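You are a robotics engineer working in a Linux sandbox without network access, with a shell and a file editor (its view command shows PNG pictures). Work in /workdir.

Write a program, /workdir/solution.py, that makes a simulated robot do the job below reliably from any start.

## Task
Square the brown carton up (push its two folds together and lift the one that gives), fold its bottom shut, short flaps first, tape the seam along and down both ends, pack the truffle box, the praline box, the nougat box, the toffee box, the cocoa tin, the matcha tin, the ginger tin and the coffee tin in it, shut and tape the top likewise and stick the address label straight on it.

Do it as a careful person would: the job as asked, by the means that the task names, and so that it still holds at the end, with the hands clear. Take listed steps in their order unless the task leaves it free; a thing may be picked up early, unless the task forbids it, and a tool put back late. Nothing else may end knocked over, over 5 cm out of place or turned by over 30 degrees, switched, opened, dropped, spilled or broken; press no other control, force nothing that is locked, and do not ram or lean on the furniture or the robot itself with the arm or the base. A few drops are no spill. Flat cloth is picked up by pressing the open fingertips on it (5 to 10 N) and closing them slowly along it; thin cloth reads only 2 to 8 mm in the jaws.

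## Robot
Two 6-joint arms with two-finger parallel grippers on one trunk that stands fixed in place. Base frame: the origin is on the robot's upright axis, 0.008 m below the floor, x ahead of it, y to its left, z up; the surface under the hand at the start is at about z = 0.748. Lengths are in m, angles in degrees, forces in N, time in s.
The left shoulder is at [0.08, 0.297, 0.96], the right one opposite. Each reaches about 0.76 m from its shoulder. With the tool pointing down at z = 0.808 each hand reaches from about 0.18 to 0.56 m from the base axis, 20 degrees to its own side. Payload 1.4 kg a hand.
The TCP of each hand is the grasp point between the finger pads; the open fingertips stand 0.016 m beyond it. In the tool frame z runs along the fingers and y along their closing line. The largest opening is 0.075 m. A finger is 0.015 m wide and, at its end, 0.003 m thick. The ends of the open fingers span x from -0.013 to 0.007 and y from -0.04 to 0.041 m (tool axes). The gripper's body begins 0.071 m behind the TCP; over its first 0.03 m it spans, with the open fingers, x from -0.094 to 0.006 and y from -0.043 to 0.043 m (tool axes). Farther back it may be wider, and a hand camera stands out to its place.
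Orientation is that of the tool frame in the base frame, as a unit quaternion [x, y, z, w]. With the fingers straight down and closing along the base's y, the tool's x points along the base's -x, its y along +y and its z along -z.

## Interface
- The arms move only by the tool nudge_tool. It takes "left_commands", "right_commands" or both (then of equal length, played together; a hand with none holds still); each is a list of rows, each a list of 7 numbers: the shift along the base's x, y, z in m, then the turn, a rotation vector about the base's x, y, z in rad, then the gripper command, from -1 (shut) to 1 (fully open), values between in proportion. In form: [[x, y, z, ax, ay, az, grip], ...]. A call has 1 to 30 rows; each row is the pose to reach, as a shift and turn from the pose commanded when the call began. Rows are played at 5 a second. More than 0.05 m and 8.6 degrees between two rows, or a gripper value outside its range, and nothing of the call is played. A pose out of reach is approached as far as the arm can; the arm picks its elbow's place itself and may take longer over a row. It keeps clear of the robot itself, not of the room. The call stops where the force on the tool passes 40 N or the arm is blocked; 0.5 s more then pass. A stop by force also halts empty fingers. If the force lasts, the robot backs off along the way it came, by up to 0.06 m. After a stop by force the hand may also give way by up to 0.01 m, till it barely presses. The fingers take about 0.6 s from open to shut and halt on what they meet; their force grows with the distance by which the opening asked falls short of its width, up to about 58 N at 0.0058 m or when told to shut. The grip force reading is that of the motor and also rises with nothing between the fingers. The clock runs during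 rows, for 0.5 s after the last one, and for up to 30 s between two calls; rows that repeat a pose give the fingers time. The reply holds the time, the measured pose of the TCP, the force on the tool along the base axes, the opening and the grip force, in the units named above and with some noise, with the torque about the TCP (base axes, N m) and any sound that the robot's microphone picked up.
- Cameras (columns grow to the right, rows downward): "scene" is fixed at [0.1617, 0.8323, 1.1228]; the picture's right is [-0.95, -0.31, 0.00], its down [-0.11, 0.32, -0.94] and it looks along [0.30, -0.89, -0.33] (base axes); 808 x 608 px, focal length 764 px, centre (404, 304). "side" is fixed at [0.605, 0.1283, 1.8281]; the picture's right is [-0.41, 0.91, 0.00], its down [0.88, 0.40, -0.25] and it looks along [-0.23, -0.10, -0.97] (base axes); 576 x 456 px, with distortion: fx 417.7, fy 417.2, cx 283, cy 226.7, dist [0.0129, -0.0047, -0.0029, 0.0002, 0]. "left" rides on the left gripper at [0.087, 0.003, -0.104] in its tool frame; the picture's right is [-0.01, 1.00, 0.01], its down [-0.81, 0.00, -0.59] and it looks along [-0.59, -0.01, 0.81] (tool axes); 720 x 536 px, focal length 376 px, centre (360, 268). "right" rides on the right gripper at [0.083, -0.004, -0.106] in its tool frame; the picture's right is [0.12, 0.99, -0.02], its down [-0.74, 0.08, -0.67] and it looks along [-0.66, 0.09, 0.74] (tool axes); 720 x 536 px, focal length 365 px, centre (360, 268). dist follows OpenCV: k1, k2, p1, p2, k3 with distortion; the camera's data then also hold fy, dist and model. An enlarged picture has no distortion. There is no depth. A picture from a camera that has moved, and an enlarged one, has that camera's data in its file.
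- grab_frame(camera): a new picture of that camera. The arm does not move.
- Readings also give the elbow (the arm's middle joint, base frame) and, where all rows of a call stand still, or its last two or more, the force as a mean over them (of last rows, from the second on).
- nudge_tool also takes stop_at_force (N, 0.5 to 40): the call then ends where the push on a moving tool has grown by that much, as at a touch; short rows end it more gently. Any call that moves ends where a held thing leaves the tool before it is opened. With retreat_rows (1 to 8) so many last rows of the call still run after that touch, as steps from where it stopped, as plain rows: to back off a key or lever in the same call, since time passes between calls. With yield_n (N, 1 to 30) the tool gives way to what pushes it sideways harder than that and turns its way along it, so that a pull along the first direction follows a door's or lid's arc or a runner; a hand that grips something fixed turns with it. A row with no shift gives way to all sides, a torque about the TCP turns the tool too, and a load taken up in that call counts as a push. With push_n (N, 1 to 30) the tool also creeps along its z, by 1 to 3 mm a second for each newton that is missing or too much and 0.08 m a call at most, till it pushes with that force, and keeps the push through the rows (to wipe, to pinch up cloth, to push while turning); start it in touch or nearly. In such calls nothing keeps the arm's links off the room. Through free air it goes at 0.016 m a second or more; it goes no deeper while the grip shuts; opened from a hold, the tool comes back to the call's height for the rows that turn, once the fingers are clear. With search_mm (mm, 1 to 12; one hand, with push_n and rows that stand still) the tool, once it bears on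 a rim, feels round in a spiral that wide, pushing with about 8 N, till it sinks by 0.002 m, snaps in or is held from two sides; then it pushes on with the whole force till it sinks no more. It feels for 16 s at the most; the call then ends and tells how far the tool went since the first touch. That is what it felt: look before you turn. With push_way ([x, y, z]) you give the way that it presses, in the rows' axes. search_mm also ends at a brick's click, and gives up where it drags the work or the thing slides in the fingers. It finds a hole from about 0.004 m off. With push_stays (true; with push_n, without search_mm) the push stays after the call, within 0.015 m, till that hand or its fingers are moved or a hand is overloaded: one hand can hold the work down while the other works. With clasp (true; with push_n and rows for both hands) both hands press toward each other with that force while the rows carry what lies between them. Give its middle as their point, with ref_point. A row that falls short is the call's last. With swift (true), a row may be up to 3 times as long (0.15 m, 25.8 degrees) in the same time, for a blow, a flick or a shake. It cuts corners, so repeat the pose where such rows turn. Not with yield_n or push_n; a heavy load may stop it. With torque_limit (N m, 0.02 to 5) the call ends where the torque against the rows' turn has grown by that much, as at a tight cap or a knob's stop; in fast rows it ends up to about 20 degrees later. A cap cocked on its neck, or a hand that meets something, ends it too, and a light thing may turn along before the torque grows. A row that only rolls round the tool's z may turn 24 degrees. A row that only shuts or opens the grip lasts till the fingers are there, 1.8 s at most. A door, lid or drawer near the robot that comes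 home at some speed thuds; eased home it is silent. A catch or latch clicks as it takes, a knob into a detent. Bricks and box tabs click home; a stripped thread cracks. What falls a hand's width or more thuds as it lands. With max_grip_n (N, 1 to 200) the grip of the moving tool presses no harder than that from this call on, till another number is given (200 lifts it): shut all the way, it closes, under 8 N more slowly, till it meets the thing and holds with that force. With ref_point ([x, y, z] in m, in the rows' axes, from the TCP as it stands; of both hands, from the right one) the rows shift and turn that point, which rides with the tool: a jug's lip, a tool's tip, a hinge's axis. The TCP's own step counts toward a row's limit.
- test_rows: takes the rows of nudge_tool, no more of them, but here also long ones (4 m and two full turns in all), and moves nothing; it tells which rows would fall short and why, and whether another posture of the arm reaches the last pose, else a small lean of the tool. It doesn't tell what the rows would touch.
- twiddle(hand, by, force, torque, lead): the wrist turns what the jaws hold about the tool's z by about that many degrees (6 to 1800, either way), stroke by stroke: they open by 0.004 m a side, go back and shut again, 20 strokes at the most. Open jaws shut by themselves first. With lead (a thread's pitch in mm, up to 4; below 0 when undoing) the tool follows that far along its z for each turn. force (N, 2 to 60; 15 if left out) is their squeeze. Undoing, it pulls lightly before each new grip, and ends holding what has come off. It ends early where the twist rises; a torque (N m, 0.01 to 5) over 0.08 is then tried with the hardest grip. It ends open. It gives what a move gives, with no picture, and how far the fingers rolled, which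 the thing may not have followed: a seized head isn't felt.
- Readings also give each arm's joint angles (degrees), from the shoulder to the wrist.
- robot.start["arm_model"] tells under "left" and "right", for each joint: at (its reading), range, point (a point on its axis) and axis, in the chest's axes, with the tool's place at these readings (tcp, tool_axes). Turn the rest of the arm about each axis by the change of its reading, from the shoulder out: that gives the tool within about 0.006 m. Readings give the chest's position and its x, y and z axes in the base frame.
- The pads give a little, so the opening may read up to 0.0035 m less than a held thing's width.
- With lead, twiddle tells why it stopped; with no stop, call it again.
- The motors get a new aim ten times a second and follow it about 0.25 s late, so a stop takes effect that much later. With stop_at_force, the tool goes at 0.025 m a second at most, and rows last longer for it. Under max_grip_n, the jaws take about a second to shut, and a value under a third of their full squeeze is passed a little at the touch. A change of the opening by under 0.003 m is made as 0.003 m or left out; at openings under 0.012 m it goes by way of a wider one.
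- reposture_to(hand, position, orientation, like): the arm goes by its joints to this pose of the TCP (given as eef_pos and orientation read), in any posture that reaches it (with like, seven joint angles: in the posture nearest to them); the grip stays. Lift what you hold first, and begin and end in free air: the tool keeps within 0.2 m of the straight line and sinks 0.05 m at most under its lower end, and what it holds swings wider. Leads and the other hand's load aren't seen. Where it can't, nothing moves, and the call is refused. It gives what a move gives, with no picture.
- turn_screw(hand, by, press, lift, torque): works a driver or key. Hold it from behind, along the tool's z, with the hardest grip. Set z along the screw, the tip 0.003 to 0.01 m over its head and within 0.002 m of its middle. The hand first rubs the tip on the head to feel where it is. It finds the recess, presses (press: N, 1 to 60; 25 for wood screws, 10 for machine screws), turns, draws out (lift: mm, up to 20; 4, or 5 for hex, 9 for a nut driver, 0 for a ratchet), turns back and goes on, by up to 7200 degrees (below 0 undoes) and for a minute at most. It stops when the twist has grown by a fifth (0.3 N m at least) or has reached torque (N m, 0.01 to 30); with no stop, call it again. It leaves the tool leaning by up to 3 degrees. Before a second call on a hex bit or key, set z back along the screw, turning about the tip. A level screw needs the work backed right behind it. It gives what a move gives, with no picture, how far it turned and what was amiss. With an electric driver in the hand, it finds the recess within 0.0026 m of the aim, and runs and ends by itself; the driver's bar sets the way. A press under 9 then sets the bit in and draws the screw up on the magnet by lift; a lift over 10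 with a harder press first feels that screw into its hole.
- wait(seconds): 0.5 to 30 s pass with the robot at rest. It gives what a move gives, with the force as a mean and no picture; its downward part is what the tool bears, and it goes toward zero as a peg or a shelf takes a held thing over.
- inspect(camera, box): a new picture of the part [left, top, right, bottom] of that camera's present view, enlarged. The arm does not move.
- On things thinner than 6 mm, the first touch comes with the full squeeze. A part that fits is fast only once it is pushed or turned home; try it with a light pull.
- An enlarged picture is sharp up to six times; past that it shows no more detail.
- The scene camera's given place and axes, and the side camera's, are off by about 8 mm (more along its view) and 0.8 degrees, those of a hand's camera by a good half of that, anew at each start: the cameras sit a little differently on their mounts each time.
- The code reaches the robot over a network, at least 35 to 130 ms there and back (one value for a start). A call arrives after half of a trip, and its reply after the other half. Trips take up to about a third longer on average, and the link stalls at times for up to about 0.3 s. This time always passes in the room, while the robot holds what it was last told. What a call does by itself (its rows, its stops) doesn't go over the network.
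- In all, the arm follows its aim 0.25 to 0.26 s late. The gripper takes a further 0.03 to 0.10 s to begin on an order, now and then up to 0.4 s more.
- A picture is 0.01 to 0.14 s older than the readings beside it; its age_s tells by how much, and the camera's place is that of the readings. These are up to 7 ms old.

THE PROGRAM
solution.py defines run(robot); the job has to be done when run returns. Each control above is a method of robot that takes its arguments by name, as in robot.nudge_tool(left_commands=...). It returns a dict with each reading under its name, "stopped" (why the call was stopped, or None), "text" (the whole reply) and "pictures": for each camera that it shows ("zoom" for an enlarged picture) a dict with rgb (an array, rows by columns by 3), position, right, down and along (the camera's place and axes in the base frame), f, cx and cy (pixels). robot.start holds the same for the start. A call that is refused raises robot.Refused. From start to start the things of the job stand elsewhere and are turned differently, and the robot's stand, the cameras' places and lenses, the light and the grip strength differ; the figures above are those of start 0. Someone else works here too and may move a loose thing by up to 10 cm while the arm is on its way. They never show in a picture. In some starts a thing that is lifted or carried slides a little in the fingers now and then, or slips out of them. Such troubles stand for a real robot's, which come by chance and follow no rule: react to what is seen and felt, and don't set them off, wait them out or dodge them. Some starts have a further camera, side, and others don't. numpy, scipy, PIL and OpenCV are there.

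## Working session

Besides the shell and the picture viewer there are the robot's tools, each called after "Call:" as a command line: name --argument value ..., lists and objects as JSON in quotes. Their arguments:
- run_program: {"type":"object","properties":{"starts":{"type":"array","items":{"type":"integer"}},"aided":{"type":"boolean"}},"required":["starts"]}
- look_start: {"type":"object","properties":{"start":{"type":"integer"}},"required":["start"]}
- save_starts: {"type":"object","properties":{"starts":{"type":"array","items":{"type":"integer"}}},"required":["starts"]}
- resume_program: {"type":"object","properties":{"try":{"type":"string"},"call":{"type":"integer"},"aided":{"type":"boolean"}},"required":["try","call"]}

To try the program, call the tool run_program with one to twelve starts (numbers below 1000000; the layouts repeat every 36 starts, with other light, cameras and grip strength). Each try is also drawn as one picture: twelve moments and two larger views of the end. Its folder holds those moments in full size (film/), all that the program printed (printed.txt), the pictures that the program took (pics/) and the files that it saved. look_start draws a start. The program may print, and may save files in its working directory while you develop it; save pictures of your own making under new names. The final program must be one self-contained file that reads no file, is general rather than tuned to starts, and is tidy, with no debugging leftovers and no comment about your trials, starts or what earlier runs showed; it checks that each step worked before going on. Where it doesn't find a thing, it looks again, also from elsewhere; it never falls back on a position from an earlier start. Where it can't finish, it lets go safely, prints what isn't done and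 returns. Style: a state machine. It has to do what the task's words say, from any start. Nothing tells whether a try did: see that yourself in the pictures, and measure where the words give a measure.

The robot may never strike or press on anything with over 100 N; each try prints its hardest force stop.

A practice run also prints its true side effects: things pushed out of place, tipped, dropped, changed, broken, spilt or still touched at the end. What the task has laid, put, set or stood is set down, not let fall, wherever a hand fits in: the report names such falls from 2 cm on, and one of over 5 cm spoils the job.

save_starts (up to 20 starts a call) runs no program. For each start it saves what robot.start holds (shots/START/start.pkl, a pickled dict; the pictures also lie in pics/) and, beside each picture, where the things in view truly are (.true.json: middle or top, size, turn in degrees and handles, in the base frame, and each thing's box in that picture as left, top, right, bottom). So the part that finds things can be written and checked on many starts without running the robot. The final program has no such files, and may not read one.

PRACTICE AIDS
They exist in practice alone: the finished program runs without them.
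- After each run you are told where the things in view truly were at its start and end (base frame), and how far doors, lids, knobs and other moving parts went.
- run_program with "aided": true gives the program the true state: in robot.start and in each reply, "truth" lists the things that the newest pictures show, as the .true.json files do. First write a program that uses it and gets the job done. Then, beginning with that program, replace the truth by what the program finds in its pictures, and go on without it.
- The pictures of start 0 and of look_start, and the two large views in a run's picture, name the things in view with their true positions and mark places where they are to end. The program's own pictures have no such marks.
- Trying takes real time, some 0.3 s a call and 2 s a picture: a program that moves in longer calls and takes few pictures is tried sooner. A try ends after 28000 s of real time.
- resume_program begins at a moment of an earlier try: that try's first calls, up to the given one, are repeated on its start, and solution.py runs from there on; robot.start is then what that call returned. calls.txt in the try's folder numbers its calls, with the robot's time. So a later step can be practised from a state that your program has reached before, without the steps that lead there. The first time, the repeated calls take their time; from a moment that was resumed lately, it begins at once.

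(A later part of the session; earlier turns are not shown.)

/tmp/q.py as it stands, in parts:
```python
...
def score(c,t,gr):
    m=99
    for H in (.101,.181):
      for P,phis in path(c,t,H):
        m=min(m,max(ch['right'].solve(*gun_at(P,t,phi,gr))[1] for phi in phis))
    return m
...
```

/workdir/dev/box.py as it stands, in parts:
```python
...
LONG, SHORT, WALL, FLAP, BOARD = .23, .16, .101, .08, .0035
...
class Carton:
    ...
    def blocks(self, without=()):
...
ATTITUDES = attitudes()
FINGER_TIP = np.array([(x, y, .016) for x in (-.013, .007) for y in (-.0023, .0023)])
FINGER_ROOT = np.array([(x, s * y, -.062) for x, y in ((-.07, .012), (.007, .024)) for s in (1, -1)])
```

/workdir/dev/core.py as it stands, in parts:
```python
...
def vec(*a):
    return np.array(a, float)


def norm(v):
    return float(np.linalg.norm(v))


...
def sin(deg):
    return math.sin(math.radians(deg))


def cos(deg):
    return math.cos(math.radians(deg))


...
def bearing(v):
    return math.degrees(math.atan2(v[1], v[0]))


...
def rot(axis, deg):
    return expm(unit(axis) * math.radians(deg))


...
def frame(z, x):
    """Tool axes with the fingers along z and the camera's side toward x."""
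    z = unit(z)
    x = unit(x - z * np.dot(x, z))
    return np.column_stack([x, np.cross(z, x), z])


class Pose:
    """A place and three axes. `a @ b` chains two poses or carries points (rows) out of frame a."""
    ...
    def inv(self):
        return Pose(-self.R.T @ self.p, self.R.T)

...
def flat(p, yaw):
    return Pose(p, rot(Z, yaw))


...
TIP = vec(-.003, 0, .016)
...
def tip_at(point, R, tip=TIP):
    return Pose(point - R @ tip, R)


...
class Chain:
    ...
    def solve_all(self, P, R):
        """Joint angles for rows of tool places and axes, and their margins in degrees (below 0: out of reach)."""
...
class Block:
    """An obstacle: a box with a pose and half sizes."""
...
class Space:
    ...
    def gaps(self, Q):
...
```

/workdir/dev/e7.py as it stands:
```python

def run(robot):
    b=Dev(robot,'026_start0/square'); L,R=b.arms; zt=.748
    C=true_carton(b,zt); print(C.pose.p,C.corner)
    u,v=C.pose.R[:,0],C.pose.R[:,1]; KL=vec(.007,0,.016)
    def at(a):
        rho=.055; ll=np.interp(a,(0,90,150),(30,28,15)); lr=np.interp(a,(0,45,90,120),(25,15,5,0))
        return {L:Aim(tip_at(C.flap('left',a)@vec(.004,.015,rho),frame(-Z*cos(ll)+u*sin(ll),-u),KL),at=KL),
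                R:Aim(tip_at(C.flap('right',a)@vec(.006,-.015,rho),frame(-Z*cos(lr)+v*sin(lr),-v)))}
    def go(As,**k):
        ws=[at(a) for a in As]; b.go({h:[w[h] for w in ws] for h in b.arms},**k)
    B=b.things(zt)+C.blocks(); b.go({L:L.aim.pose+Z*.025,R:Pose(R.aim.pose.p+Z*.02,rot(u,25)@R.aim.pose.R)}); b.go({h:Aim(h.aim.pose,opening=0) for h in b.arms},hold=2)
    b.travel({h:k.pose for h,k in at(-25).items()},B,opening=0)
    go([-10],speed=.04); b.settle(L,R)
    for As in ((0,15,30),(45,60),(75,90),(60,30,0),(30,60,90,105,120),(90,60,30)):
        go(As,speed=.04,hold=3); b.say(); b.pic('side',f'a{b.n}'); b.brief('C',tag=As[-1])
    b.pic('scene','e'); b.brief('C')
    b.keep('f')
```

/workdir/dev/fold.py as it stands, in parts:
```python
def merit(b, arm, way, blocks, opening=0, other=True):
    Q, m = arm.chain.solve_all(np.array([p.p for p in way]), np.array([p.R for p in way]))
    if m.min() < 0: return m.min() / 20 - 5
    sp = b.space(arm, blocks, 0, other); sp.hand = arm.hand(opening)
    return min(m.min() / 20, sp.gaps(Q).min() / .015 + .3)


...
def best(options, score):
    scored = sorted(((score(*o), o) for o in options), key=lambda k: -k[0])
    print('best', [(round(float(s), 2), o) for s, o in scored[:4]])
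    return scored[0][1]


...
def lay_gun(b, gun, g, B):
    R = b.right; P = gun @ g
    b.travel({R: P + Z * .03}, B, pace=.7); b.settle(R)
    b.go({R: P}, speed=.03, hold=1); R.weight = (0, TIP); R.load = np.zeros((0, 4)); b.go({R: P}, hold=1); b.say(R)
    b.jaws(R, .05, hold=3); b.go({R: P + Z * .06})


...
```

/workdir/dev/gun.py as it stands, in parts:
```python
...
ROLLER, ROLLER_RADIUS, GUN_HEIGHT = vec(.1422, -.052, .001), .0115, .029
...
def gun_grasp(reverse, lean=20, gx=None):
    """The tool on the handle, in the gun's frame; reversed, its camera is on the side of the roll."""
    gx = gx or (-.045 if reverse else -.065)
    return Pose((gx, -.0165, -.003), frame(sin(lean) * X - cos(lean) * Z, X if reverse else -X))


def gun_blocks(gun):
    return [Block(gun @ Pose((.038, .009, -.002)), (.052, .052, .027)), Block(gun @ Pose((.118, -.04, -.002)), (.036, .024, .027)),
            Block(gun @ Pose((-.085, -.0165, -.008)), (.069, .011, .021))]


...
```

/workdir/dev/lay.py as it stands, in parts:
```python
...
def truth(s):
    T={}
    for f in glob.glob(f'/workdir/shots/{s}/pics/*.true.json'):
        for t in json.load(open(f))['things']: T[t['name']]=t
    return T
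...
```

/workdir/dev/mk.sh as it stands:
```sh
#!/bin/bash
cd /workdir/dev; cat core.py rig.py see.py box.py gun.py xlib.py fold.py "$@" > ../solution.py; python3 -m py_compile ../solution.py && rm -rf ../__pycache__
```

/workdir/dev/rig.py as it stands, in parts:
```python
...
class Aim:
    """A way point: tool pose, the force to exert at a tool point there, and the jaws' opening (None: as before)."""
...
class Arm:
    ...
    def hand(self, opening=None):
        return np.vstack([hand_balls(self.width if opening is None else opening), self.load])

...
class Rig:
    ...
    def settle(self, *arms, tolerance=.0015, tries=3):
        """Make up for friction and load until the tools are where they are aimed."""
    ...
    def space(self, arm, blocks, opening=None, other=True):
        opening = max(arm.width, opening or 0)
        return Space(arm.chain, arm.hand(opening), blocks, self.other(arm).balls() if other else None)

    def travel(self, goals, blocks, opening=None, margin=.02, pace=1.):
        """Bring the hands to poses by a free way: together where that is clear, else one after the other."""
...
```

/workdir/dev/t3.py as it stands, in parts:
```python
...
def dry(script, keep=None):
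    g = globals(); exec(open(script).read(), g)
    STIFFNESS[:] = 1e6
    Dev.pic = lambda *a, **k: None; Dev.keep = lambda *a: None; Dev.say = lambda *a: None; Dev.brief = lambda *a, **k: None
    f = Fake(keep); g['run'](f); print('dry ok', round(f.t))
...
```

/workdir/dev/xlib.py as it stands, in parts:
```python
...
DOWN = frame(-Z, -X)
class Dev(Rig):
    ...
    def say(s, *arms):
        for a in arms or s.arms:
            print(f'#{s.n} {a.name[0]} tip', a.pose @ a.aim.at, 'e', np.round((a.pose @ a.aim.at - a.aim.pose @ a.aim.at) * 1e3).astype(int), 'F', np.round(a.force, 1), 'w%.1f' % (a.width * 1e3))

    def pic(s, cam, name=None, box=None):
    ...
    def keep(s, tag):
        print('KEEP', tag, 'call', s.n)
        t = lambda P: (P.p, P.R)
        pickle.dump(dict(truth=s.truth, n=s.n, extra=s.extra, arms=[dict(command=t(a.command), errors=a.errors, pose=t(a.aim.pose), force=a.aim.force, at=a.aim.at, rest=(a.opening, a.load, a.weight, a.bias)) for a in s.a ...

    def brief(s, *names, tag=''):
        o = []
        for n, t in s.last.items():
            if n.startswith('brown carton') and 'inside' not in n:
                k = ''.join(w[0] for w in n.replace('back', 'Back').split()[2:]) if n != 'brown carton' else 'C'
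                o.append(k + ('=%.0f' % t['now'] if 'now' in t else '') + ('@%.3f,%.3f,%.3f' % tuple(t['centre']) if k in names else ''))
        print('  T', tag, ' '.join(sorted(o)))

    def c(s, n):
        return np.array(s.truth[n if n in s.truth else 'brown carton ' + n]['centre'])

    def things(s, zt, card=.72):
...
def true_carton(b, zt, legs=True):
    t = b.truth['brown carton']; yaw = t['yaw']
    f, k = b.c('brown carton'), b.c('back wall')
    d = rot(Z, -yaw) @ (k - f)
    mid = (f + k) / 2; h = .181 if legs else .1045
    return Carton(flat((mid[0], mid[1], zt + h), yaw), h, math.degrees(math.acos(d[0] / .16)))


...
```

```bash
cd /workdir/dev; for f in e1 e4 e10 e13 e15 e14 e17 e19 e20 e21; do echo "## $f"; cat $f.py; done; cat t3.py
```

```text
## e1

def run(robot):
    b=Dev(robot,n=55); L,R=b.arms; zt=.748; w=.1185
    from json import load
    for t in load(open('/workdir/shots/0/pics/000_side.true.json'))['things']: b.truth.setdefault(t['name'],t)
    b.truth['red tape gun']=dict(centre=[.36,-.37,.777],yaw=-8,tilt=0)
    b.go({L:L.pose+vec(0,.06,.10),R:R.pose+vec(0,-.06,.02)},hold=2)
    b.pic('scene'); b.brief('C','lw','rw')
    # over-bend: left tip is the stop on the left wall, right tip pushes the right wall
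    x=.389; A=b.c('brown carton')[1]+.115
    def wall(A,a,s,side):
        d=vec(0,-cos(a),sin(a)); n=vec(0,sin(a),cos(a))*side
        return vec(x,A-(.23 if side<0 else 0),zt+.0035)+d*s+n*.0035
    RL=rot(X,-60)@DOWN; RR=rot(X,30)@DOWN
    def tube(a):
        c=(wall(A,a,.08,1)+wall(A,a,.08,-1))/2
        return Block(Pose(c),(.13,.125+abs(.08*cos(a)),.085))
    b.travel({L:tip_at(wall(A,76,.06,1)+Y*.03,RL),R:tip_at(wall(A,76,.12,-1)-Y*.04,RR)},b.things(zt)+[tube(76)])
    b.pic('scene','a'); b.say()
    stop=wall(A,90,.06,1)
    def at(a):
        A2=stop[1]+.0566/sin(a)*cos(a)-.0035/sin(a)
        return {L:tip_at(stop,RL),R:tip_at(wall(A2,a,.125,-1),RR)}
    b.go(at(76),speed=.04)
    for top in (125,140):
        ws=[at(a) for a in range(80,top+1,5)]
        b.go({h:[w[h] for w in ws] for h in b.arms},speed=.05,hold=3); b.pic('scene',f'o{top}'); b.brief('C',tag=top); b.say()
        ws=[at(a) for a in range(top,55,-5)]
        b.go({h:[w[h] for w in ws] for h in b.arms},speed=.05,hold=3); b.pic('scene',f'r{top}'); b.brief('C',tag='rel')
    b.keep('bent')
## e4

def run(robot):
    b=Dev(robot,'020_start0/bent'); L,R=b.arms; zt=.748
    b.go({L:L.pose+vec(0,.04,.03),R:R.pose+vec(0,-.10,.02)},hold=4)
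    b.pic('scene'); b.brief('C','lw','rw','Bw')
    c=(b.c('left wall')+b.c('right wall'))/2; Bw=b.c('back wall')
    def st(P,al,th,lead,g=48):
        Q=rot(Z,al)@rot(Y,th); a,u,e=Q@X,Q@Z,-Q@Y
        return pinch(P-.181*a+.157*u+.036*e,rot(Z,al)@rot(Y,th+lead)@X,e,g)
    P0=vec(Bw[0]+.1305,Bw[1]+.036,zt); P1=vec(.356,-.078,zt)
    first=st(P0,0,0,20); low=first+vec(-.003,0,-.015)
    b.travel({L:low.back(.06),R:Pose((.3,-.36,.92),DOWN)},b.things(zt)+[Block(Pose(c),(.13,.14,.085))],opening=.06)
    b.go({L:low},speed=.06); b.pic('scene','a')
    b.go({L:[Aim(first,opening=.02)]},speed=.04); b.jaws(L,0); b.say(L)
    b.pic('scene','b'); b.brief('C','Bw')
    b.keep('pinched')
    for i,(s,al,th,lead) in enumerate(((.3,15,15,20),(.7,35,28,20),(1,50,38,20),(1,50,55,20),(1,50,75,12),(1,50,90,0))):
        b.go({L:st(P0+(P1-P0)*s,al,th,lead)},speed=.07,spin=20,hold=2); b.say(L)
        b.pic('scene',f'c{i}'); b.brief('C','Bw')
    b.keep('stood')
    b.jaws(L,.03); b.go({L:L.pose.back(.05)},speed=.05,hold=2)
    b.pic('scene','d'); b.brief('C','Bw','lw','rw'); b.pic('side','e'); b.brief('C','Bw','lw','rw')
    b.keep('free')
## e10

from itertools import product
def run(robot):
    b=Dev(robot,'023_start0/stood'); L,R=b.arms; zt=.748
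    C=true_carton(b,zt); B=b.things(zt)
    u,v=C.pose.R[:,0],C.pose.R[:,1]; back=C.hinge('back')[0]+vec(.002,.002,.002)
    def P(cor): return pinch(back-C.pose.R@heading(cor)*SHORT+u*.055,-Z,u,38,.06)
    b.travel({R:P(70).back(.045)},B+C.blocks(),opening=.05)
    b.go({R:P(70)},speed=.06); b.jaws(R,0)
    def sweep(a0,a1): b.go({R:[P(a) for a in np.linspace(a0,a1,9)[1:]]},speed=.08,hold=2)
    sweep(70,150); sweep(150,90)
    b.jaws(R,.04); b.go({R:P(90)+Z*.06},hold=1)
    b.pic('side','a'); b.brief('C',tag='free')
    b.keep('held')
    C=true_carton(b,zt); print(C.pose.p,C.corner)
    if C.corner<80: C=Carton(Pose(back-v*.08,C.pose.R),.181)
    blocks=B+C.blocks(['right'])
    o=best(product((1,-1),range(20,51,10),(-30,-20,-10,0,10),(.02,.03)),lambda *o: merit(b,R,[a.pose for a in crease_way(C,'right',*o)],blocks,.075))
    way=crease_way(C,'right',*o)
    b.travel({R:way[0].pose},B+C.blocks(),opening=.075)
    for i in range(1,len(way),3):
        b.creep({R:way[i:i+3],L:[L.aim]}); b.say(); b.pic('side',f'b{i}'); b.brief('C',tag=i)
    b.keep('down')
## e13

def run(robot):
    b=Dev(robot,'040_start0/right'); L,R=b.arms; zt=.748
    B=b.things(zt); b.go({L:L.aim.pose+vec(0,.1,0)})
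    b.pic('side','a'); b.brief('C',tag='free'); C=true_carton(b,zt); C.folds['right']=55
    for arm,side,start in ((R,'left',0),(R,'right',52)):
        way=press_edge(b,arm,C,side,B,start=start,shift=.003)
        arm.bias*=0; b.go({arm:[way[-1].pose+Z*.09]}); C.folds[side]=70
        b.travel({arm:Pose((.3,.33 if arm is L else -.33,.97),DOWN)},B+C.blocks())
        b.pic('side',side); b.brief('C',tag='rest'); folds=C.folds; C=true_carton(b,zt); C.folds=folds
        b.keep(side)
## e15

def run(robot):
    b=Dev(robot,'041_start0/right'); L,R=b.arms; zt=.748
    B=b.things(zt)
    b.pic('side','a'); b.brief('C',tag='free'); C=true_carton(b,zt); C.folds.update(right=70,left=60)
    for arm,side in ((R,'right'),(R,'left')):
        squeeze(b,arm,C,side,B); C.folds[side]=85
        b.travel({arm:Pose((.27,-.36,.97),DOWN)},B+C.blocks())
        b.pic('side',side); b.brief('C',tag='rest'); folds=C.folds; C=true_carton(b,zt); C.folds=folds
        b.keep(side)
## e14

def run(robot):
    b=Dev(robot,'043_start0/left',cal=0); L,R=b.arms; zt=.748
    B=b.things(zt); b.go({R:R.aim.pose+vec(-.0,-.05,0)})
    b.pic('side','a'); b.brief('C',tag='free'); C=true_carton(b,zt); C.folds.update(right=95,left=95)
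    for arm,side,start in ((L,'front',0),(L,'back',0)):
        way=press_edge(b,arm,C,side,B,deep=-.003,start=start,shift=.001,force=10,cams=(1,))
        b.pic('scene',side+'d'); b.brief('C')
        arm.bias*=0; b.go({arm:[way[-1].pose+Z*.09]},speed=.04); C.folds[side]=45
        b.travel({arm:Pose((.26,.3,.99),DOWN)},B+C.blocks())
        b.pic('side',side); b.brief('C',tag='rest'); folds=C.folds; C=true_carton(b,zt); C.folds=folds
        b.keep(side)
## e17

def run(robot):
    b=Dev(robot,'047_start0/back',cal=0); L,R=b.arms; zt=.748
    B=b.things(zt)
    b.pic('side','a'); b.brief('C',tag='free'); C=true_carton(b,zt); C.folds.update(right=95,left=95,front=48,back=21)
    for arm,side,start in ((L,'back',21),):
        way=press_edge(b,arm,C,side,B,deep=-.003,start=start,shift=.001,force=10,cams=(1,))
        arm.bias*=0; b.go({arm:[way[-1].pose+Z*.09]},speed=.04); C.folds[side]=47
        b.travel({arm:Pose((.26,.3,.99),DOWN)},B+C.blocks())
        b.pic('side',side); b.brief('C',tag='rest'); folds=C.folds; C=true_carton(b,zt); C.folds=folds
        b.keep(side)
    o=best(product((1,-1),range(-60,61,10),(-.08,)),lambda *o:merit(b,L,[a.pose for a in hold_way(C,*o)],B+C.blocks(['front','back']),.075)-abs(o[1])/300)
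    way=hold_way(C,*o)
    b.travel({L:way[0].pose},B+C.blocks(),opening=.075); b.settle(L)
    for a in way[1:]:
        b.go({L:a},speed=.04,hold=2); b.say(L); b.pic('side',f'p{b.n}'); b.brief('C')
    for f in (14,18):
        b.go({L:Aim(a.pose,-Z*f,None,a.at)},hold=2); b.say(L); b.pic('side',f'p{b.n}'); b.brief('C')
    b.pic('scene','scene'); b.brief('C'); b.keep('shut')
## e19

def run(robot):
    b=Dev(robot,'048_start0/back',cal=0); L,R=b.arms; zt=.748
    b.pic('side','a'); gun=true_gun(b); C=true_carton(b,zt); C.folds.update(right=95,left=95,front=48,back=47)
    del b.truth['red tape gun']; B=b.things(zt)+C.blocks()
    spot=gun_spot(b,B,zt,gun)
    g=take_gun(b,gun,False,B); lay_gun(b,spot,g,B)
    b.pic('side','b'); gun=true_gun(b) if 'red tape gun' in b.truth else spot; print(gun.p-spot.p,angle(gun.R,spot.R))
    b.keep('turned')
    g=take_gun(b,gun,True,B)
    p,phi,n=tape_way(C)[0]; t=-C.pose.R[:,0]
    b.travel({R:gun_on(p-n*.03,t,phi)@g},B,pace=.7); b.settle(R); b.say(R)
    b.pic('side','c'); print(b.truth.get('red tape gun'),(R.pose@g.inv()).p); b.pic('scene','d'); b.pic('right','e'); b.brief('C')
    b.keep('ready')
## e20

def run(robot):
    b=Dev(robot,'050_start0/ready',cal=0); L,R=b.arms; zt=.748
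    sd=b.pic('side','a'); C=true_carton(b,zt); C.folds.update(right=95,left=95,front=48,back=41)
    B=b.things(zt); g=gun_grasp(True); at=g.inv()@ROLLER
    shut(b,C,B)
    b.pic('side','b'); b.brief('C'); folds=C.folds; C=true_carton(b,zt); C.folds=folds; b.keep('shut'); known=set(b.truth)
    t=-C.pose.R[:,0]; W=tape_way(C)
    p,phi,n=W[0]; b.go({R:Aim(gun_on(p-n*.006,t,phi)@g,at=at)},speed=.04); b.settle(R)
    for i,(p,phi,n) in enumerate(W[:11]):
        b.go({R:Aim(gun_on(p,t,phi)@g,n*(4+3*abs(n[2])),at=at)},speed=.03,hold=2)
        print(i,b.n,*local(C,R))
        if i%2==0:
            b.zoom('side',sd,p,.08,f'p{i}'); b.brief('C'); print('   gun',np.array(b.truth['red tape gun']['centre'])-(R.pose@g.inv()).p,[b.truth[k] for k in set(b.truth)-known if 'flap' not in k])
        if i in (0,6): b.keep(f'w{i}')
    b.pic('left','l'); b.pic('scene','s'); b.keep('top')
## e21

def run(robot):
    b=Dev(robot,'051_start0/w0',cal=0); L,R=b.arms; zt=.748
    sd=b.pic('side','a'); sc=b.pic('scene'); C=true_carton(b,zt); C.folds.update(right=95,left=95,front=90,back=90)
    B=b.things(zt); g=gun_grasp(True); at=g.inv()@ROLLER; known=set(b.truth)
    t=-C.pose.R[:,0]
    pose=lambda x,z,phi: gun_on(C.pose@vec(x,0,z-.003),t,phi)@g
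    def to(x,z,phi,fx,fz,pic=None,speed=.04):
        b.go({R:Aim(pose(x,z,phi),C.pose.R@vec(fx,0,fz),at=at)},speed=speed,hold=1)
        print(b.n,*local(C,R))
        if pic:
            b.zoom('scene',sc,C.pose@vec(x,0,z),.09,pic);  print('   C',b.c('brown carton'),b.truth['brown carton']['yaw'],'gun',np.array(b.truth['red tape gun']['centre'])-(R.pose@g.inv()).p)
        return C.pose.inv()@(R.pose@at)
    for z in (-.035,-.02,-.004): to(.13,z,10,-5,0)
    to(.13,-.004,10,0,0); to(.129,.01,10,0,0); to(.12,.018,10,0,0); to(.104,.017,10,0,0); b.settle(R)
    to(.104,.015,10,0,-5,'p1'); to(.06,.015,0,0,-6); b.keep('top')
    a=L.aim; b.go({L:[Aim(a.pose,at=a.at),a.pose+Z*.03]})
    steady(b,C,B,[pose(*k) for k in ((.06,.015,0),(0,.015,-10),(-.05,.015,-25),(-.1,.015,-50),(-.13,0,-52),(-.13,-.06,-52),(-.13,-.06,-35))])
    b.zoom('side',sd,C.pose.p,.15,'p2'); b.keep('steady')
    for k in ((0,.015,-10),(-.05,.015,-25),(-.1,.015,-52)): to(*k,0,-6)
    b.keep('edge')
    to(-.1,.015,-55,0,0); to(-.12,.017,-55,0,0); to(-.131,.008,-55,0,0); to(-.132,-.008,-55,0,0); b.settle(R)
    to(-.13,-.008,-55,5,0,'p3')
    for z in (-.025,-.04,-.055,-.07): to(-.13,z,-55,6,0)
    to(-.13,z,-55,6,0,'p4'); b.keep('down')
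    for phi in (-50,-46,-42,-38,-34): to(-.13,z,phi,6,0,f'c{-phi}')
    to(-.16,z,phi,0,0,'p5'); b.keep('cut')
exec(open('core.py').read()+open('rig.py').read()+open('see.py').read()+open('box.py').read()+open('gun.py').read()+open('xlib.py').read()+open('fold.py').read())
ch={h:Chain(MODEL[h],Pose((0,0,.96))) for h in ('left','right')}
def chk(h,pose,blocks,w=0):
    q,m=ch[h].solve(pose); c,r=ch[h].balls(q,hand_balls(w))
    return int(m), int(1e3*min((b.distance(c[0])-r).min() for b in blocks))
def both(pl,pr,wl=0,wr=0):
    return int(1e3*gap_between(ch['left'].balls(ch['left'].solve(pl)[0],hand_balls(wl)),ch['right'].balls(ch['right'].solve(pr)[0],hand_balls(wr)))[0])
class Fake:
    """Ideal robot for dry runs."""
    class Refused(Exception): pass
    def __init__(s, keep=None, start=None):
        s.start = dict(pickle.load(open('/workdir/shots/0/start.pkl', 'rb'))) if start is None else start
        s.P = {h: Pose(s.start[h+'_eef_pos'], Rotation.from_quat(s.start[h+'_orientation']).as_matrix()) for h in ch}; s.w = {h: .075 for h in ch}; s.t = 0
        if keep:
            k = pickle.load(open('/workdir/runs/' + keep + '.pkl', 'rb'))
            for h, d in zip(ch, k['arms']): s.P[h] = Pose(*d['command']); s.w[h] = d['rest'][0]
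        s.start.update(s.reply())
    def reply(s):
        r = dict(stopped=None, text='time', time=s.t)
        for h in ch:
            q = np.zeros(7); q[Chain.USED] = ch[h].solve(s.P[h])[0]
            r.update({h+'_eef_pos': s.P[h].p, h+'_orientation': Rotation.from_matrix(s.P[h].R).as_quat(), h+'_joint angles': np.degrees(q), h+'_ft_force': np.zeros(3), h+'_gripper_width': s.w[h], h+'_gripper_force': 0})
        return r
    def nudge_tool(s, **k):
        n = 0
        for h in ch:
            if h+'_commands' in k:
                c = k[h+'_commands'][-1]; n = len(k[h+'_commands'])
                s.P[h] = Pose(s.P[h].p + c[:3], expm(c[3:6]) @ s.P[h].R); s.w[h] = (c[6]+1)/2*.075
        s.t += n*.2+.7
        return s.reply()
def dry(script, keep=None):
    g = globals(); exec(open(script).read(), g)
    STIFFNESS[:] = 1e6
    Dev.pic = lambda *a, **k: None; Dev.keep = lambda *a: None; Dev.say = lambda *a: None; Dev.brief = lambda *a, **k: None
    f = Fake(keep); g['run'](f); print('dry ok', round(f.t))
def project(c, P):
    Q = (np.atleast_2d(P) - c['position']) @ np.array([c[k] for k in ('right', 'down', 'along')]).T
    return Q[:, :2] / Q[:, 2:] * c['f'] + [c['cx'], c['cy']]
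def draw_carton(img, c, C, col=(0, 255, 0)):
    for side, f in C.folds.items():
        h = C.hinge(side)[2]
        for F, z in ((C.flap(side, f), FLAP), (C.flap(side, 0), -WALL)):
            P = F @ np.array([(BOARD / 2, -h, 0), (BOARD / 2, h, 0), (BOARD / 2, h, z), (BOARD / 2, -h, z)])
            cv2.polylines(img, [np.round(project(c, P) * 4).astype(np.int32)], True, col, 1, cv2.LINE_AA, 2)
def load(run):
    d = '/workdir/runs/' + run + '/'; out = []
    for c in pickle.load(open(d + 'log.pkl', 'rb')):
        if c['name']: out.append(dict(c, rgb=np.array(Image.open(d + c['name'] + '.png').convert('RGB'))))
    return out
def hand_view(c, doubt=(.008, .06)):
    v = View(c); v.name = c['name']
    if c['cam'] in ch:
        a = c['arms'][c['cam'] == 'right']; v.tool = Pose(a['p'], a['R']); v.q = ch[c['cam']].solve(v.tool)[0]; v.cam = c['cam']; v.focus = .13; v.doubt = np.repeat(doubt, 3)
    return v
def show(fit, cols=3, w=560, which=None, path='/tmp/g.png'):
    ims = []
    for k, (v, px, nm, off, pl) in enumerate(sum([f.found for f in fit], []) if isinstance(fit, list) else fit.found):
        if which is not None and k not in which: continue
        im = np.clip(v.rgb[:, :, ::-1], 0, 255).astype(np.uint8); s = w / im.shape[1]; im = cv2.resize(im, None, fx=s, fy=s, interpolation=cv2.INTER_AREA)
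        for p, o, t in zip((px + .5) * s - .5, off, pl):
            cv2.circle(im, tuple(np.round(p * 8).astype(int).tolist()), 9, (0, 255, 0) if t > .4 and abs(o) < 1.5 else (0, 0, 255) if t > .4 else (255, 0, 0), -1, cv2.LINE_AA, 3)
        cv2.putText(im, getattr(v, 'name', ''), (3, 14), 0, .5, (0, 255, 255), 1); ims.append(im)
    h = max(i.shape[0] for i in ims); ims = [np.pad(i, ((0, h - i.shape[0]), (0, 0), (0, 0))) for i in ims]
    ims += [ims[0] * 0] * (-len(ims) % cols)
    cv2.imwrite(path, np.vstack([np.hstack(ims[i:i + cols]) for i in range(0, len(ims), cols)]))
def lying(x, y, z, yaw, corner):
    """Carton lying on its front wall, whose middle is at x, y; z is the table; yaw toward the right end."""
    R = np.column_stack([heading(yaw), Z, np.cross(heading(yaw), Z)])
    return Carton(Pose(vec(x, y, z + BOARD) + R @ (heading(corner) * SHORT / 2 + Z * WALL / 2), R), WALL, corner)
```

```bash
cd /workdir/dev; cat see.py t6.py; cat old/e7.py; cat old/e14.py; cat v.sh q
```

```text
# ---------------------------------------------------------------- pictures

def chroma(rgb):
    logs = np.log(rgb + 6)
    return np.stack([logs[..., 0] - logs[..., 1], logs[..., 2] - logs[..., 1]], -1)


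class View:
    """A picture, balanced on its greys, and its camera (x right, y down, z along)."""

    def __init__(self, data, grey=None):
        rgb, self.f, self.centre = np.asarray(data['rgb']), data['f'], vec(data['cx'], data['cy']) - .5
        self.pose = Pose(data['position'], frame(data['along'], vec(*data['right'])))
        if data.get('dist') is not None:
            K, plain = (np.array([[self.f, 0, self.centre[0]], [0, fy, self.centre[1]], [0, 0, 1]]) for fy in (data['fy'], self.f))
            rgb = cv2.undistort(rgb, K, np.array(data['dist']), None, plain)
        rgb = cv2.GaussianBlur(rgb.astype(np.float32), (0, 0), .7)
        self.size = vec(*rgb.shape[1::-1])
        few = rgb[::6, ::6].reshape(-1, 3)
        few = few[(few.max(1) < 250) & (few.max(1) > .5 * np.percentile(few.max(1), 85))]
        tints, self.grey = chroma(few), np.zeros(2) if grey is None else grey
        for width in (.25, .12, .06, .04) if grey is None else (.06, .04):
            near = np.linalg.norm(tints - self.grey, axis=1) < width
            if near.sum() > 150:
                self.grey = np.median(tints[near], 0)
        self.white = np.median(few[near, 1]) if near.sum() > 150 else 170.
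        self.rgb = rgb * np.exp([-self.grey[0], 0, -self.grey[1]]).astype(np.float32)
        self.hue, self.strength, self.light = cv2.split(cv2.cvtColor(self.rgb / self.white, cv2.COLOR_RGB2HSV))
        self.focus, self.doubt = 0, np.repeat([.0015, .003], 3)
        self.masks = {}

    def project(self, points, pose=None):
        pose = pose or self.pose
        q = (points - pose.p) @ pose.R
        return q[..., :2] / np.maximum(q[..., 2:], .02) * self.f + self.centre

    def rays(self, pixels, pose=None):
        flat_rays = (pixels - self.centre) / self.f
        return np.concatenate([flat_rays, np.ones_like(flat_rays[..., :1])], -1) @ (pose or self.pose).R.T

    def shows(self, pixels, border=0):
        return ((pixels >= border) & (pixels <= self.size - 1 - border)).all(-1)

    def moved(self, pose, change):
        """The camera shifted, and turned about the point that it is surest of."""
        return pose @ Pose(Z * self.focus) @ twist(change) @ Pose(-Z * self.focus)

    def mask(self, colour):
        """1 where the picture has this colour, -1 where it has another, 0 where it is too dark to tell."""
        if colour not in self.masks:
            hue, spread, weakest, strongest = colour
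            alike = np.minimum((spread - np.abs(wrap(self.hue - hue))) / 4, np.minimum(self.strength - weakest, strongest - self.strength) / .08)
            self.masks[colour] = np.clip(alike, -1, 1) * np.clip((self.light - .2) / .15, np.where(alike > 0, .3, 0), 1).astype(np.float32)
        return self.masks[colour]


def sample(image, pixels):
    flat_pixels = pixels.reshape(len(pixels), -1, 2).astype(np.float32)
    return cv2.remap(image, flat_pixels, None, cv2.INTER_LINEAR).reshape(pixels.shape[:-1] + image.shape[2:])


# ---------------------------------------------------------------- fitting shapes to pictures

class Solid:
    """A prism: a convex outline (anticlockwise in the pose's xy) between two heights."""

    def __init__(self, pose, outline, low, high, colour, fluted=False):
        self.n, self.colour, self.fluted = len(outline), colour, fluted
        self.corners = pose @ np.column_stack([np.tile(outline, (2, 1)), np.repeat([low, high], self.n)])

    def faces(self):
        """Outward normals and offsets of the sides, then of the bottom and the top."""
        low, up = self.corners[:self.n], unit(self.corners[self.n] - self.corners[0])
        normals = np.cross(np.roll(low, -1, 0) - low, up)
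        normals = np.vstack([normals / np.linalg.norm(normals, axis=1)[:, None], -up, up])
        return normals, (normals * np.vstack([low, low[0], self.corners[self.n]])).sum(1)

    def rim(self, eye):
        """Pairs of corners between a face that the eye sees and one that it doesn't."""
        normals, offsets = self.faces()
        seen, n = normals @ eye > offsets, self.n
        pairs = [(i, i + n) for i in range(n) if seen[i] != seen[i - 1]]
        return pairs + [(i + k * n, (i + 1) % n + k * n) for k in (0, 1) for i in range(n) if seen[i] != seen[n + k]]

    def met(self, eye, rays):
        """How far along each ray it is met (infinite for a miss)."""
        normals, offsets = self.faces()
        slope = rays @ normals.T
        t = (offsets - normals @ eye) / np.where(np.abs(slope) < 1e-9, 1e-9, slope)
        enter, leave = np.where(slope < 0, t, 0).max(1), np.where(slope < 0, np.inf, t).min(1)
        return np.where(enter < leave, enter, np.inf)


def oblong(x0, x1, y0, y1):
    return np.array([(x0, y0), (x1, y0), (x1, y1), (x0, y1)])


def disc(x, y, radius, n=20):
    return np.array([(x + radius * cos(a), y + radius * sin(a)) for a in np.arange(n) * 360 / n])


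def marks(solids, view, pose, step):
    """Points on the outlines and fluted edges that a camera sees: weights of all corners, pixels, normals, kinds."""
    corners, first, weights, tangents, owners = np.vstack([s.corners for s in solids]), 0, [], [], []
    for k, solid in enumerate(solids):
        lines = [((i,), (j,), False) for i, j in solid.rim(pose.p)] if solid.colour else []
        if solid.fluted and (pose.p - solid.corners[4]) @ unit(solid.corners[4] - solid.corners[0]) > .2 * norm(pose.p - solid.corners[4]):
            lines.append(((4, 5), (6, 7), True))
        for a, b, fluted in lines:
            ends = np.zeros((2, len(corners)))
            ends[0, first + np.array(a)], ends[1, first + np.array(b)] = 1 / len(a), 1 / len(b)
            p, q = ends @ corners
            n = int(np.clip(norm(q - p) * view.f / norm((p + q) / 2 - pose.p) / step + .5, 0, 40))
            share = ((np.arange(n) + .5) / max(n, 1))[:, None]
            weights.append(ends[0] * (1 - share) + ends[1] * share)
            tangents += [unit(q - p)] * n
            owners += [(k, fluted)] * n
        first += len(solid.corners)
    if not owners:
        return None
    weights, (owners, fluted) = np.vstack(weights), np.array(owners).T
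    points = weights @ corners
    pixels = view.project(points, pose)
    along = view.project(points + np.array(tangents) * .001, pose) - pixels
    normals = along[:, ::-1] * (1, -1) / (np.linalg.norm(along, axis=1)[:, None] + 1e-9)
    middles = view.project(np.array([s.corners.mean(0) for s in solids])[owners] * .02 + points * .98, pose)
    normals *= np.where(((pixels - middles) * normals).sum(1) < 0, -1, 1)[:, None]
    depth = (points - pose.p) @ pose.R[:, 2]
    keep = view.shows(pixels, 3) & (depth > .04)
    straight, beside = view.rays(pixels, pose), view.rays(pixels + normals * 1.2, pose)
    for solid in solids:
        keep &= solid.met(pose.p, straight) > depth - .003
        alike = np.array([s.colour == solid.colour for s in solids])[owners]
        keep &= np.isinf(solid.met(pose.p, beside)) | ~alike | (fluted > 0)
    return weights[keep], pixels[keep], normals[keep], owners[keep], fluted[keep] > 0, depth[keep]


def offsets_seen(solids, view, pixels, normals, owners, fluted, depth, reach):
    """How far along each normal the picture has that edge, and how plainly (0 to 1)."""
    span = int(np.clip(reach / 2, 3, 8))
    steps = np.arange(-reach - span - 1, reach + span + 2)
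    lines = pixels[:, None] + normals[:, None] * steps[:, None]
    response = np.zeros(lines.shape[:2], np.float32)
    kernel = np.sign(np.arange(span, -span - 1, -1.))[None] / (2 * span)
    for colour in {solids[k].colour for k in owners[~fluted]}:
        mine = np.array([solids[k].colour == colour for k in owners]) & ~fluted
        response[mine] = cv2.filter2D(sample(view.mask(colour), lines[mine]), -1, kernel) * 2 - 1
    if fluted.any():
        scale = view.f / depth[fluted, None, None, None]
        band = lines[fluted][:, :, None] + normals[fluted][:, None, None, ::-1] * (1, -1) * np.linspace(-.006, .006, 13)[:, None] * scale
        light = sample(view.light, band)
        ripple = np.abs(np.diff(light, axis=2)).mean(2) / (light.mean(2) + .1) * (sample(view.mask(BROWN), band).mean(2) > -.2)
        response[fluted] = np.tanh(cv2.GaussianBlur(ripple, (0, 1), 1.5) * 6) * 1.3 - .3
    i = (response - .3 * (steps / reach) ** 2 - 9 * (np.abs(steps) > reach)).argmax(1)
    rows = np.arange(len(i))
    near = np.clip(i[:, None] + np.arange(-2, 3), 1, len(steps) - 2)
    slope = np.linalg.norm(np.diff(sample(view.rgb, lines), axis=1), axis=2)
    peak = np.where(fluted[:, None], response[rows[:, None], near], (slope[:, 1:] + slope[:, :-1])[rows[:, None], near - 1])
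    peak = (peak - peak.min(1)[:, None]) ** 2 + 1e-9
    return (steps[near] * peak).sum(1) / peak.sum(1), np.clip(response[rows, i] * 1.5, 0, 1)


class Fit:
    """Adjusts a shape's numbers, and each camera within its doubt, until the shape's edges lie on the pictures'."""

    def __init__(self, shape, guess, doubt, views, reaches=(40, 28, 18, 12, 8, 5, 4, 3), step=9, cameras=None):
        n, cameras = len(guess), cameras or (lambda x: [view.pose for view in views])
        start, doubt = np.r_[guess, np.zeros(6 * len(views))], np.concatenate([doubt] + [v.doubt for v in views])
        x = start.copy()
        for reach in reaches:
            solids = shape(x[:n])
            corners = np.vstack([s.corners for s in solids])
            poses = cameras(x[:n])
            varied = [(np.vstack([s.corners for s in shape(y)]), cameras(y)) for y in x[:n] + np.diag(doubt[:n]) * .01]
            J, miss, trust, self.found = [np.zeros((0, len(x)))], [[]], [[]], []
            for k, view in enumerate(views):
                own = slice(n + 6 * k, n + 6 * k + 6)
                pose = view.moved(poses[k], x[own])
                seen = marks(solids, view, pose, step)
                if seen is None or not len(seen[1]):
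                    continue
                weights, pixels, normals = seen[:3]
                offset, plain = offsets_seen(solids, view, *seen[1:], reach)
                points, rows = weights @ corners, np.zeros((len(pixels), len(x)))
                shifted = [view.project(weights @ c, view.moved(p[k], x[own])) for c, p in varied]
                shifted += [view.project(points, view.moved(poses[k], y)) for y in x[own] + np.diag(view.doubt) * .01]
                rows[:, np.r_[:n, own]] = (((np.array(shifted) - pixels) * normals).sum(2) * 100).T
                J, miss, trust = J + [rows], miss + [offset], trust + [plain]
                self.found.append((view, pixels, normals, offset, plain))
            J, miss, trust = np.vstack(J), np.concatenate(miss), np.concatenate(trust)
            step_taken = np.zeros(len(x))
            for width in reach * np.array([1, .6, .4, .3, .25, .25]):
                weight = trust / (1 + ((miss - J @ step_taken) / width) ** 2) ** 2 / (1 + width) ** 2 / 3
                self.information = (J.T * weight) @ J + np.eye(len(x))
                step_taken = np.linalg.solve(self.information, (J.T * weight) @ miss + (start - x) / doubt)
            x += step_taken * doubt
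        agree = trust * (np.abs(miss - J @ step_taken) < 1.5)
        self.x, self.count, self.share = x[:n], float(agree.sum()), float(agree.sum() / max(len(agree), 1))
        self.error = np.sqrt(np.diag(np.linalg.inv(self.information)))[:n] * doubt[:n]
        self.poses = [view.moved(*k) for view, k in zip(views, zip(cameras(self.x), x[n:].reshape(-1, 6)))]


BROWN = (35, 12, .22, .72)
from t3 import *
import sys, time
def calib(runs, fixed=True, pick=None, base=.007, own=(.002,.005)):
    L=[c for r in runs for c in load(r) if c['cam'] in ch]
    if pick: L=[c for i,c in enumerate(L) if i in pick]
    t=[c['truth']['brown carton'] for c in L if 'brown carton' in c['truth']][0]
    V=[hand_view(c,own) for c in L]
    for v in V: v.M=v.tool.inv()@v.pose
    def cams(x):
        out=[]
        for v in V:
            o=x[4:19] if v.cam=='left' else x[19:34]
            out.append(ch[v.cam].pose(v.q+o[:6])@v.M@twist(o[9:])+o[6:9])
        return out
    g=np.r_[t['centre'][:2],t['centre'][2]-BOARD/2,t['yaw'],np.zeros(30)]
    one=np.r_[np.radians([1,.7,.7,2,2,3]),[base]*3,[.004]*3,[.007]*3]
    d=np.r_[[1e-5]*3+[1e-3] if fixed else [.02,.02,.01,3],one,one]
    t0=time.time()
    f=Fit(lambda x:lying(*x[:4],2).solids(),g,d,V,cameras=cams,step=14)
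    print(len(V),'views %.1fs'%(time.time()-t0),'share %.2f'%f.share,'carton err',np.round((f.x-g)[:4],4), t['centre'],t['yaw'])
    for h,s in (('left',4),('right',19)):
        print(h,'off',np.round(np.degrees(f.x[s:s+6]),2),'base',np.round(f.x[s+6:s+9]*1e3,1),'mount',np.round(f.x[s+9:s+12]*1e3,1),np.round(np.degrees(f.x[s+12:s+15]),2))
    return f,V
if __name__=='__main__':
  for n,runs in ((0,['045_start0','046_start0']),(6,['045_start6'])):
    f,V=calib(runs)
    pickle.dump({'left':f.x[4:19],'right':f.x[19:34]},open(f'cal{n}.pkl','wb'))

def run(robot):
    b=resume(robot,'/workdir/runs/009_start0/keep_touch.pkl')
    x=.387; zt=.748
    RL=rot(X,-24)@DOWN; RR=rot(X,24)@DOWN
    cl=b.L.p+vec(0,-.001,0); cr=b.Rh.p.copy()
    def arc(a): return cr+vec(0,.16*(math.cos(.035)-math.cos(math.radians(a))),.16*(math.sin(math.radians(a))-.035))
    b.go(left=[loaded(b.L,cl,RL,(0,-16,0))],right=[loaded(b.Rh,cr,RR,(0,16,0))],step=.01,turn=3,say=False)
    for a,F in ((15,16),(30,6),(45,4),(60,3),(75,2),(90,1.5)):
        R2=rot(X,-24-10*min(1,max(0,a-30)/45))@DOWN
        c2=tip(cl+RL@vec(-.003,0,.016),R2)[0]
        b.go(left=[loaded(b.L,c2,R2,(0,-F,0))],right=[loaded(b.Rh,arc(a)-vec(0,0,.01*max(0,a-45)/45),RR,(0,F,0))],hold=1,step=.008,turn=2,say=a>50)
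        b.pic('scene',f'b{a}'); b.show(a)
    b.keep('sq')
    p=b.Rh.p.copy()
    for over in (0,.03,.06):
        b.go(right=[(p+vec(0,over+.005,-.01),RR)],step=.008,hold=2)
        b.pic('scene',f'o{over}'); b.show('over')
        b.go(right=[(p+vec(0,-.10,-.01),RR)],step=.008,hold=5,say=False)
        b.pic('scene',f'r{over}'); b.show('released')

def run(robot):
    k=pickle.load(open('/workdir/runs/016_start0/keep_pre.pkl','rb'))
    b=Bot(robot,k['model']); b.n=59; b.L.grip=b.Rh.grip=1; zt=.748
    c=vec(.389,.018,zt+.083); w=.1185
    def poses(c,psi,gap=0,F=0):
        d=rot(Y,psi)@X; o={}
        for h,n in ((b.L,-Y),(b.Rh,Y)):
            p,R=clasp_pose(c,n,d,w+gap)
            o[h.name]=loaded(h,p,R,n*F+Z*(.45 if F else 0),g=1)
        return o
    def go(ps,**k): b.go(left=[p['left'] for p in ps],right=[p['right'] for p in ps],**k)
    go([poses(c,38,0),poses(c,38,0,10)],hold=2,step=.008,turn=2)
    b.pic('scene','b'); brief(b,'C','lw','rw')
    b.pic('left','l0'); b.pic('right','r0')
    for i,dz in enumerate((.015,.03,.05)):
        go([poses(c+Z*dz,38,0,10)],hold=2,step=.005,turn=4)
        b.pic('scene',f'c{i}'); brief(b,'C','lw','rw')
    b.pic('left','l1'); b.pic('right','r1')
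#!/bin/bash
cd /workdir/runs; cd $(ls -d * | tail -1); c=$1; w=$2; shift; shift; python3 ../../dev/grid.py $c $w $(for f in "$@"; do echo $f.png; done) 2>/dev/null
#!/bin/bash
cd /workdir/dev; python3 -
```

View /workdir/start0/pics/000_scene.png

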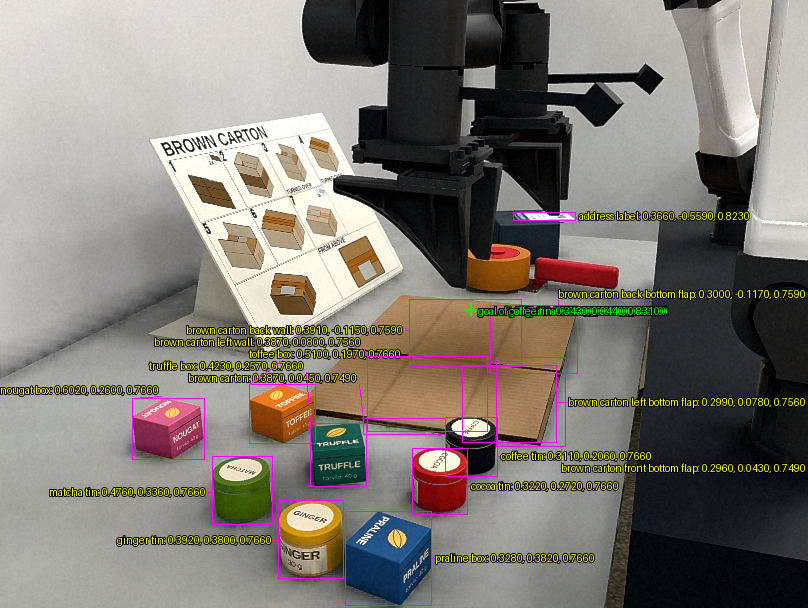

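View /workdir/start0/pics/000_side.png

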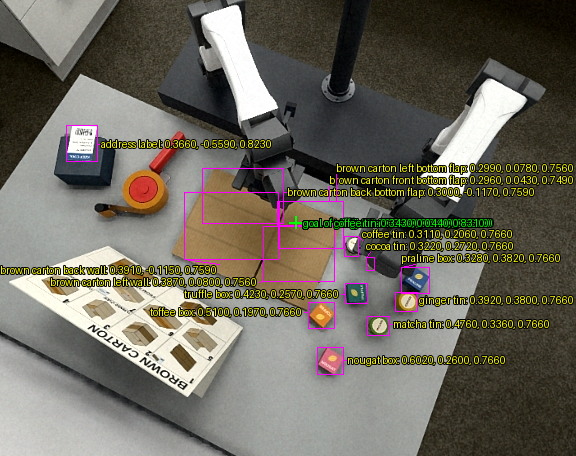

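```bash
cd /workdir/dev; cat >> fold.py <<'EOF'


def body_corners():
    return np.array([(0, y, z) for y in (-SHORT / 2 - BOARD, SHORT / 2 + BOARD) for z in (WALL / 2 + BOARD, -WALL / 2 - FLAP)])


def roll_way(K, zt, turn, shift=vec(0, 0, 0), gap=.02):
    """Poses of the carton's body (origin amid its walls) for a quarter turn in place, low over the table."""
    way, corners = [K], body_corners()
    middle = (K @ corners).mean(0)
    for a, h in [(0, gap)] + [(a, gap) for a in np.linspace(0, turn, 10)[1:]] + [(turn, 0)]:
        R = K.R @ rot(X, a); c = corners @ R.T
        p = middle - c.mean(0) + shift * a / turn
        way.append(Pose((p[0], p[1], zt + h - c[:, 2].min()), R))
    return way


def roll(b, K, zt, turn, B, force=8, tag='r'):
    L, R = b.arms; w = LONG / 2 + BOARD; u = K.R[:, 0]; zc = -.008
    way = roll_way(K, zt, turn)
    body = lambda K: Block(K @ Pose((0, 0, -(FLAP - BOARD) / 2)), (w, SHORT / 2 + BOARD, (WALL + FLAP + BOARD) / 2))
    def driver(g, cam, a):
        d = rot(u, a - turn / 2) @ -Z
        at = vec(-.013 if cam > 0 else .007, 0, .016)
        G = K.inv() @ tip_at(K @ vec(-w, 0, zc), frame(cos(g) * u + sin(g) * d, cam * d), at)
        return [k @ G for k in way], at
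    o = best(product((20, 30, 40), (1, -1), (-20, -10, 0, 10, 20)), lambda *o: merit(b, L, driver(*o)[0], B, .075, False) - abs(o[2]) / 300)
    wl, atl = driver(*o)
    Rs = ATTITUDES; pts = np.vstack([FINGER_ROOT, [(.106, y, -.107) for y in (-.011, .011)], [(-.094, y, -.071) for y in (-.043, .043)]]) - TIP
    slope = (np.einsum('nij,kj->nki', Rs, pts) @ u / np.linalg.norm(pts, axis=1)).min(1)
    Rs = Rs[slope > .1]; sp = b.space(R, B, 0, False); sp.hand = R.hand(0); score = np.ones(len(Rs))
    for k in (way[0], way[5], way[-1]):
        Q, m = R.chain.solve_all(k @ vec(w, 0, zc) - Rs @ TIP, Rs); score = np.minimum(score, np.minimum(m / 20, sp.gaps(Q) / .015 + .3))
    score += .2 * np.minimum(abs(Rs[:, :, 0] @ u), .3) - .1 * Rs[:, :, 2] @ u
    Rr = Rs[score.argmax()]; atr = FINGER_TIP[(FINGER_TIP @ Rr.T @ u).argmin()]; print('pivot', score.max(), np.round(rot(Z, -bearing(u)) @ Rr, 2).T[::2])
    wr = [tip_at(k @ vec(w, 0, zc), Rr, atr) for k in way]
    b.travel({R: wr[0] + u * .02}, B + [body(K)], opening=0); b.travel({L: wl[0] + -u * .02}, B + [body(K)], opening=.075); b.settle(L, R)
    def aims(i, f, gap=0, lift=.45): return {L: Aim(wl[i] + -u * gap, u * f + Z * lift, at=atl), R: Aim(wr[i] + u * gap, -u * f + Z * lift, at=atr)}
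    def go(l, **k): b.go({a: [x[a] for x in l] for a in b.arms}, **k); b.say()
    go([aims(0, 0, 0, 0), aims(0, force, 0, 0)], speed=.04, hold=2)
    for i, part in enumerate(((1,), (2, 3, 4), (5, 6, 7), (8, 9, 10), (11,))):
        go([aims(j, force) for j in part], speed=.05, spin=20, hold=1); b.pic('scene', f'{tag}{i}'); b.brief('lw', 'rw'); print('    want', way[part[-1]] @ vec(-.1167, 0, 0), way[part[-1]] @ vec(.1167, 0, 0))
    go([aims(11, 0, 0, 0), aims(11, 0, .025, 0)], speed=.04)
    b.pic('side', f'{tag}5'); b.brief('lw', 'rw', 'C', 'Bw')
    return way[-1]
EOF
cat > e22.py <<'EOF'

def run(robot):
    b=Dev(robot,'054_start0/cut',cal=0); L,R=b.arms; zt=.748
    C=true_carton(b,zt); C.folds.update(right=95,left=95,front=90,back=90)
    b.truth.pop('red tape gun'); B=b.things(zt); g=gun_grasp(True)
    a=L.aim; b.go({L:[Aim(a.pose,at=a.at),a.pose+Z*.04]})
    b.travel({L:Pose((.26,.3,.99),DOWN)},B+C.blocks())
    spot=flat((.539,-.328,zt+GUN_HEIGHT),70)+vec(-.03,-.08,0)
    lay_gun(b,spot,g,B+C.blocks())
    b.pic('side','a'); b.truth.pop('red tape gun',0); C=true_carton(b,zt); B+=gun_blocks(spot); b.keep('laid')
    K=C.pose+-Z*WALL/2
    K=roll(b,K,zt,-90,B); b.keep('lying')
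    K=roll(b,K,zt,-90,B,tag='s'); b.keep('flipped')
EOF
./q <<'EOF'
from t3 import *
dry('e22.py','054_start0/cut')
EOF
```

```text
best [(1.24, (40, 1, 0)), (1.23, (40, 1, -10)), (1.06, (40, 1, -20)), (0.98, (30, 1, 0))]
pivot 1.0391781324361435 [[-0.26  0.6   0.75]
 [-0.48  0.6  -0.64]]
    want [ 0.3323 -0.0396  0.8985] [ 0.5137 -0.1864  0.8985]
    want [ 0.3443 -0.0247  0.9228] [ 0.5257 -0.1716  0.9228]
    want [ 0.3532 -0.0138  0.9056] [ 0.5345 -0.1607  0.9056]
    want [ 0.3564 -0.0098  0.8515] [ 0.5378 -0.1567  0.8515]
    want [ 0.3564 -0.0098  0.8315] [ 0.5378 -0.1567  0.8315]
best [(1.28, (40, 1, -10)), (0.66, (40, 1, -20)), (0.52, (40, 1, 0)), (0.32, (30, 1, -10))]
pivot 0.9618669847043477 [[-0.19 -0.79 -0.59]
 [-0.48  0.6  -0.64]]
    want [ 0.3564 -0.0098  0.8515] [ 0.5378 -0.1567  0.8515]
    want [ 0.3532 -0.0138  0.8673] [ 0.5345 -0.1607  0.8673]
    want [ 0.3443 -0.0247  0.8565] [ 0.5257 -0.1716  0.8565]
    want [ 0.3323 -0.0396  0.822 ] [ 0.5137 -0.1864  0.822 ]
    want [ 0.3323 -0.0396  0.802 ] [ 0.5137 -0.1864  0.802 ]
dry ok 66
```

```bash
cd /workdir/dev; ./mk.sh e22.py
```

```text
(no output)
```

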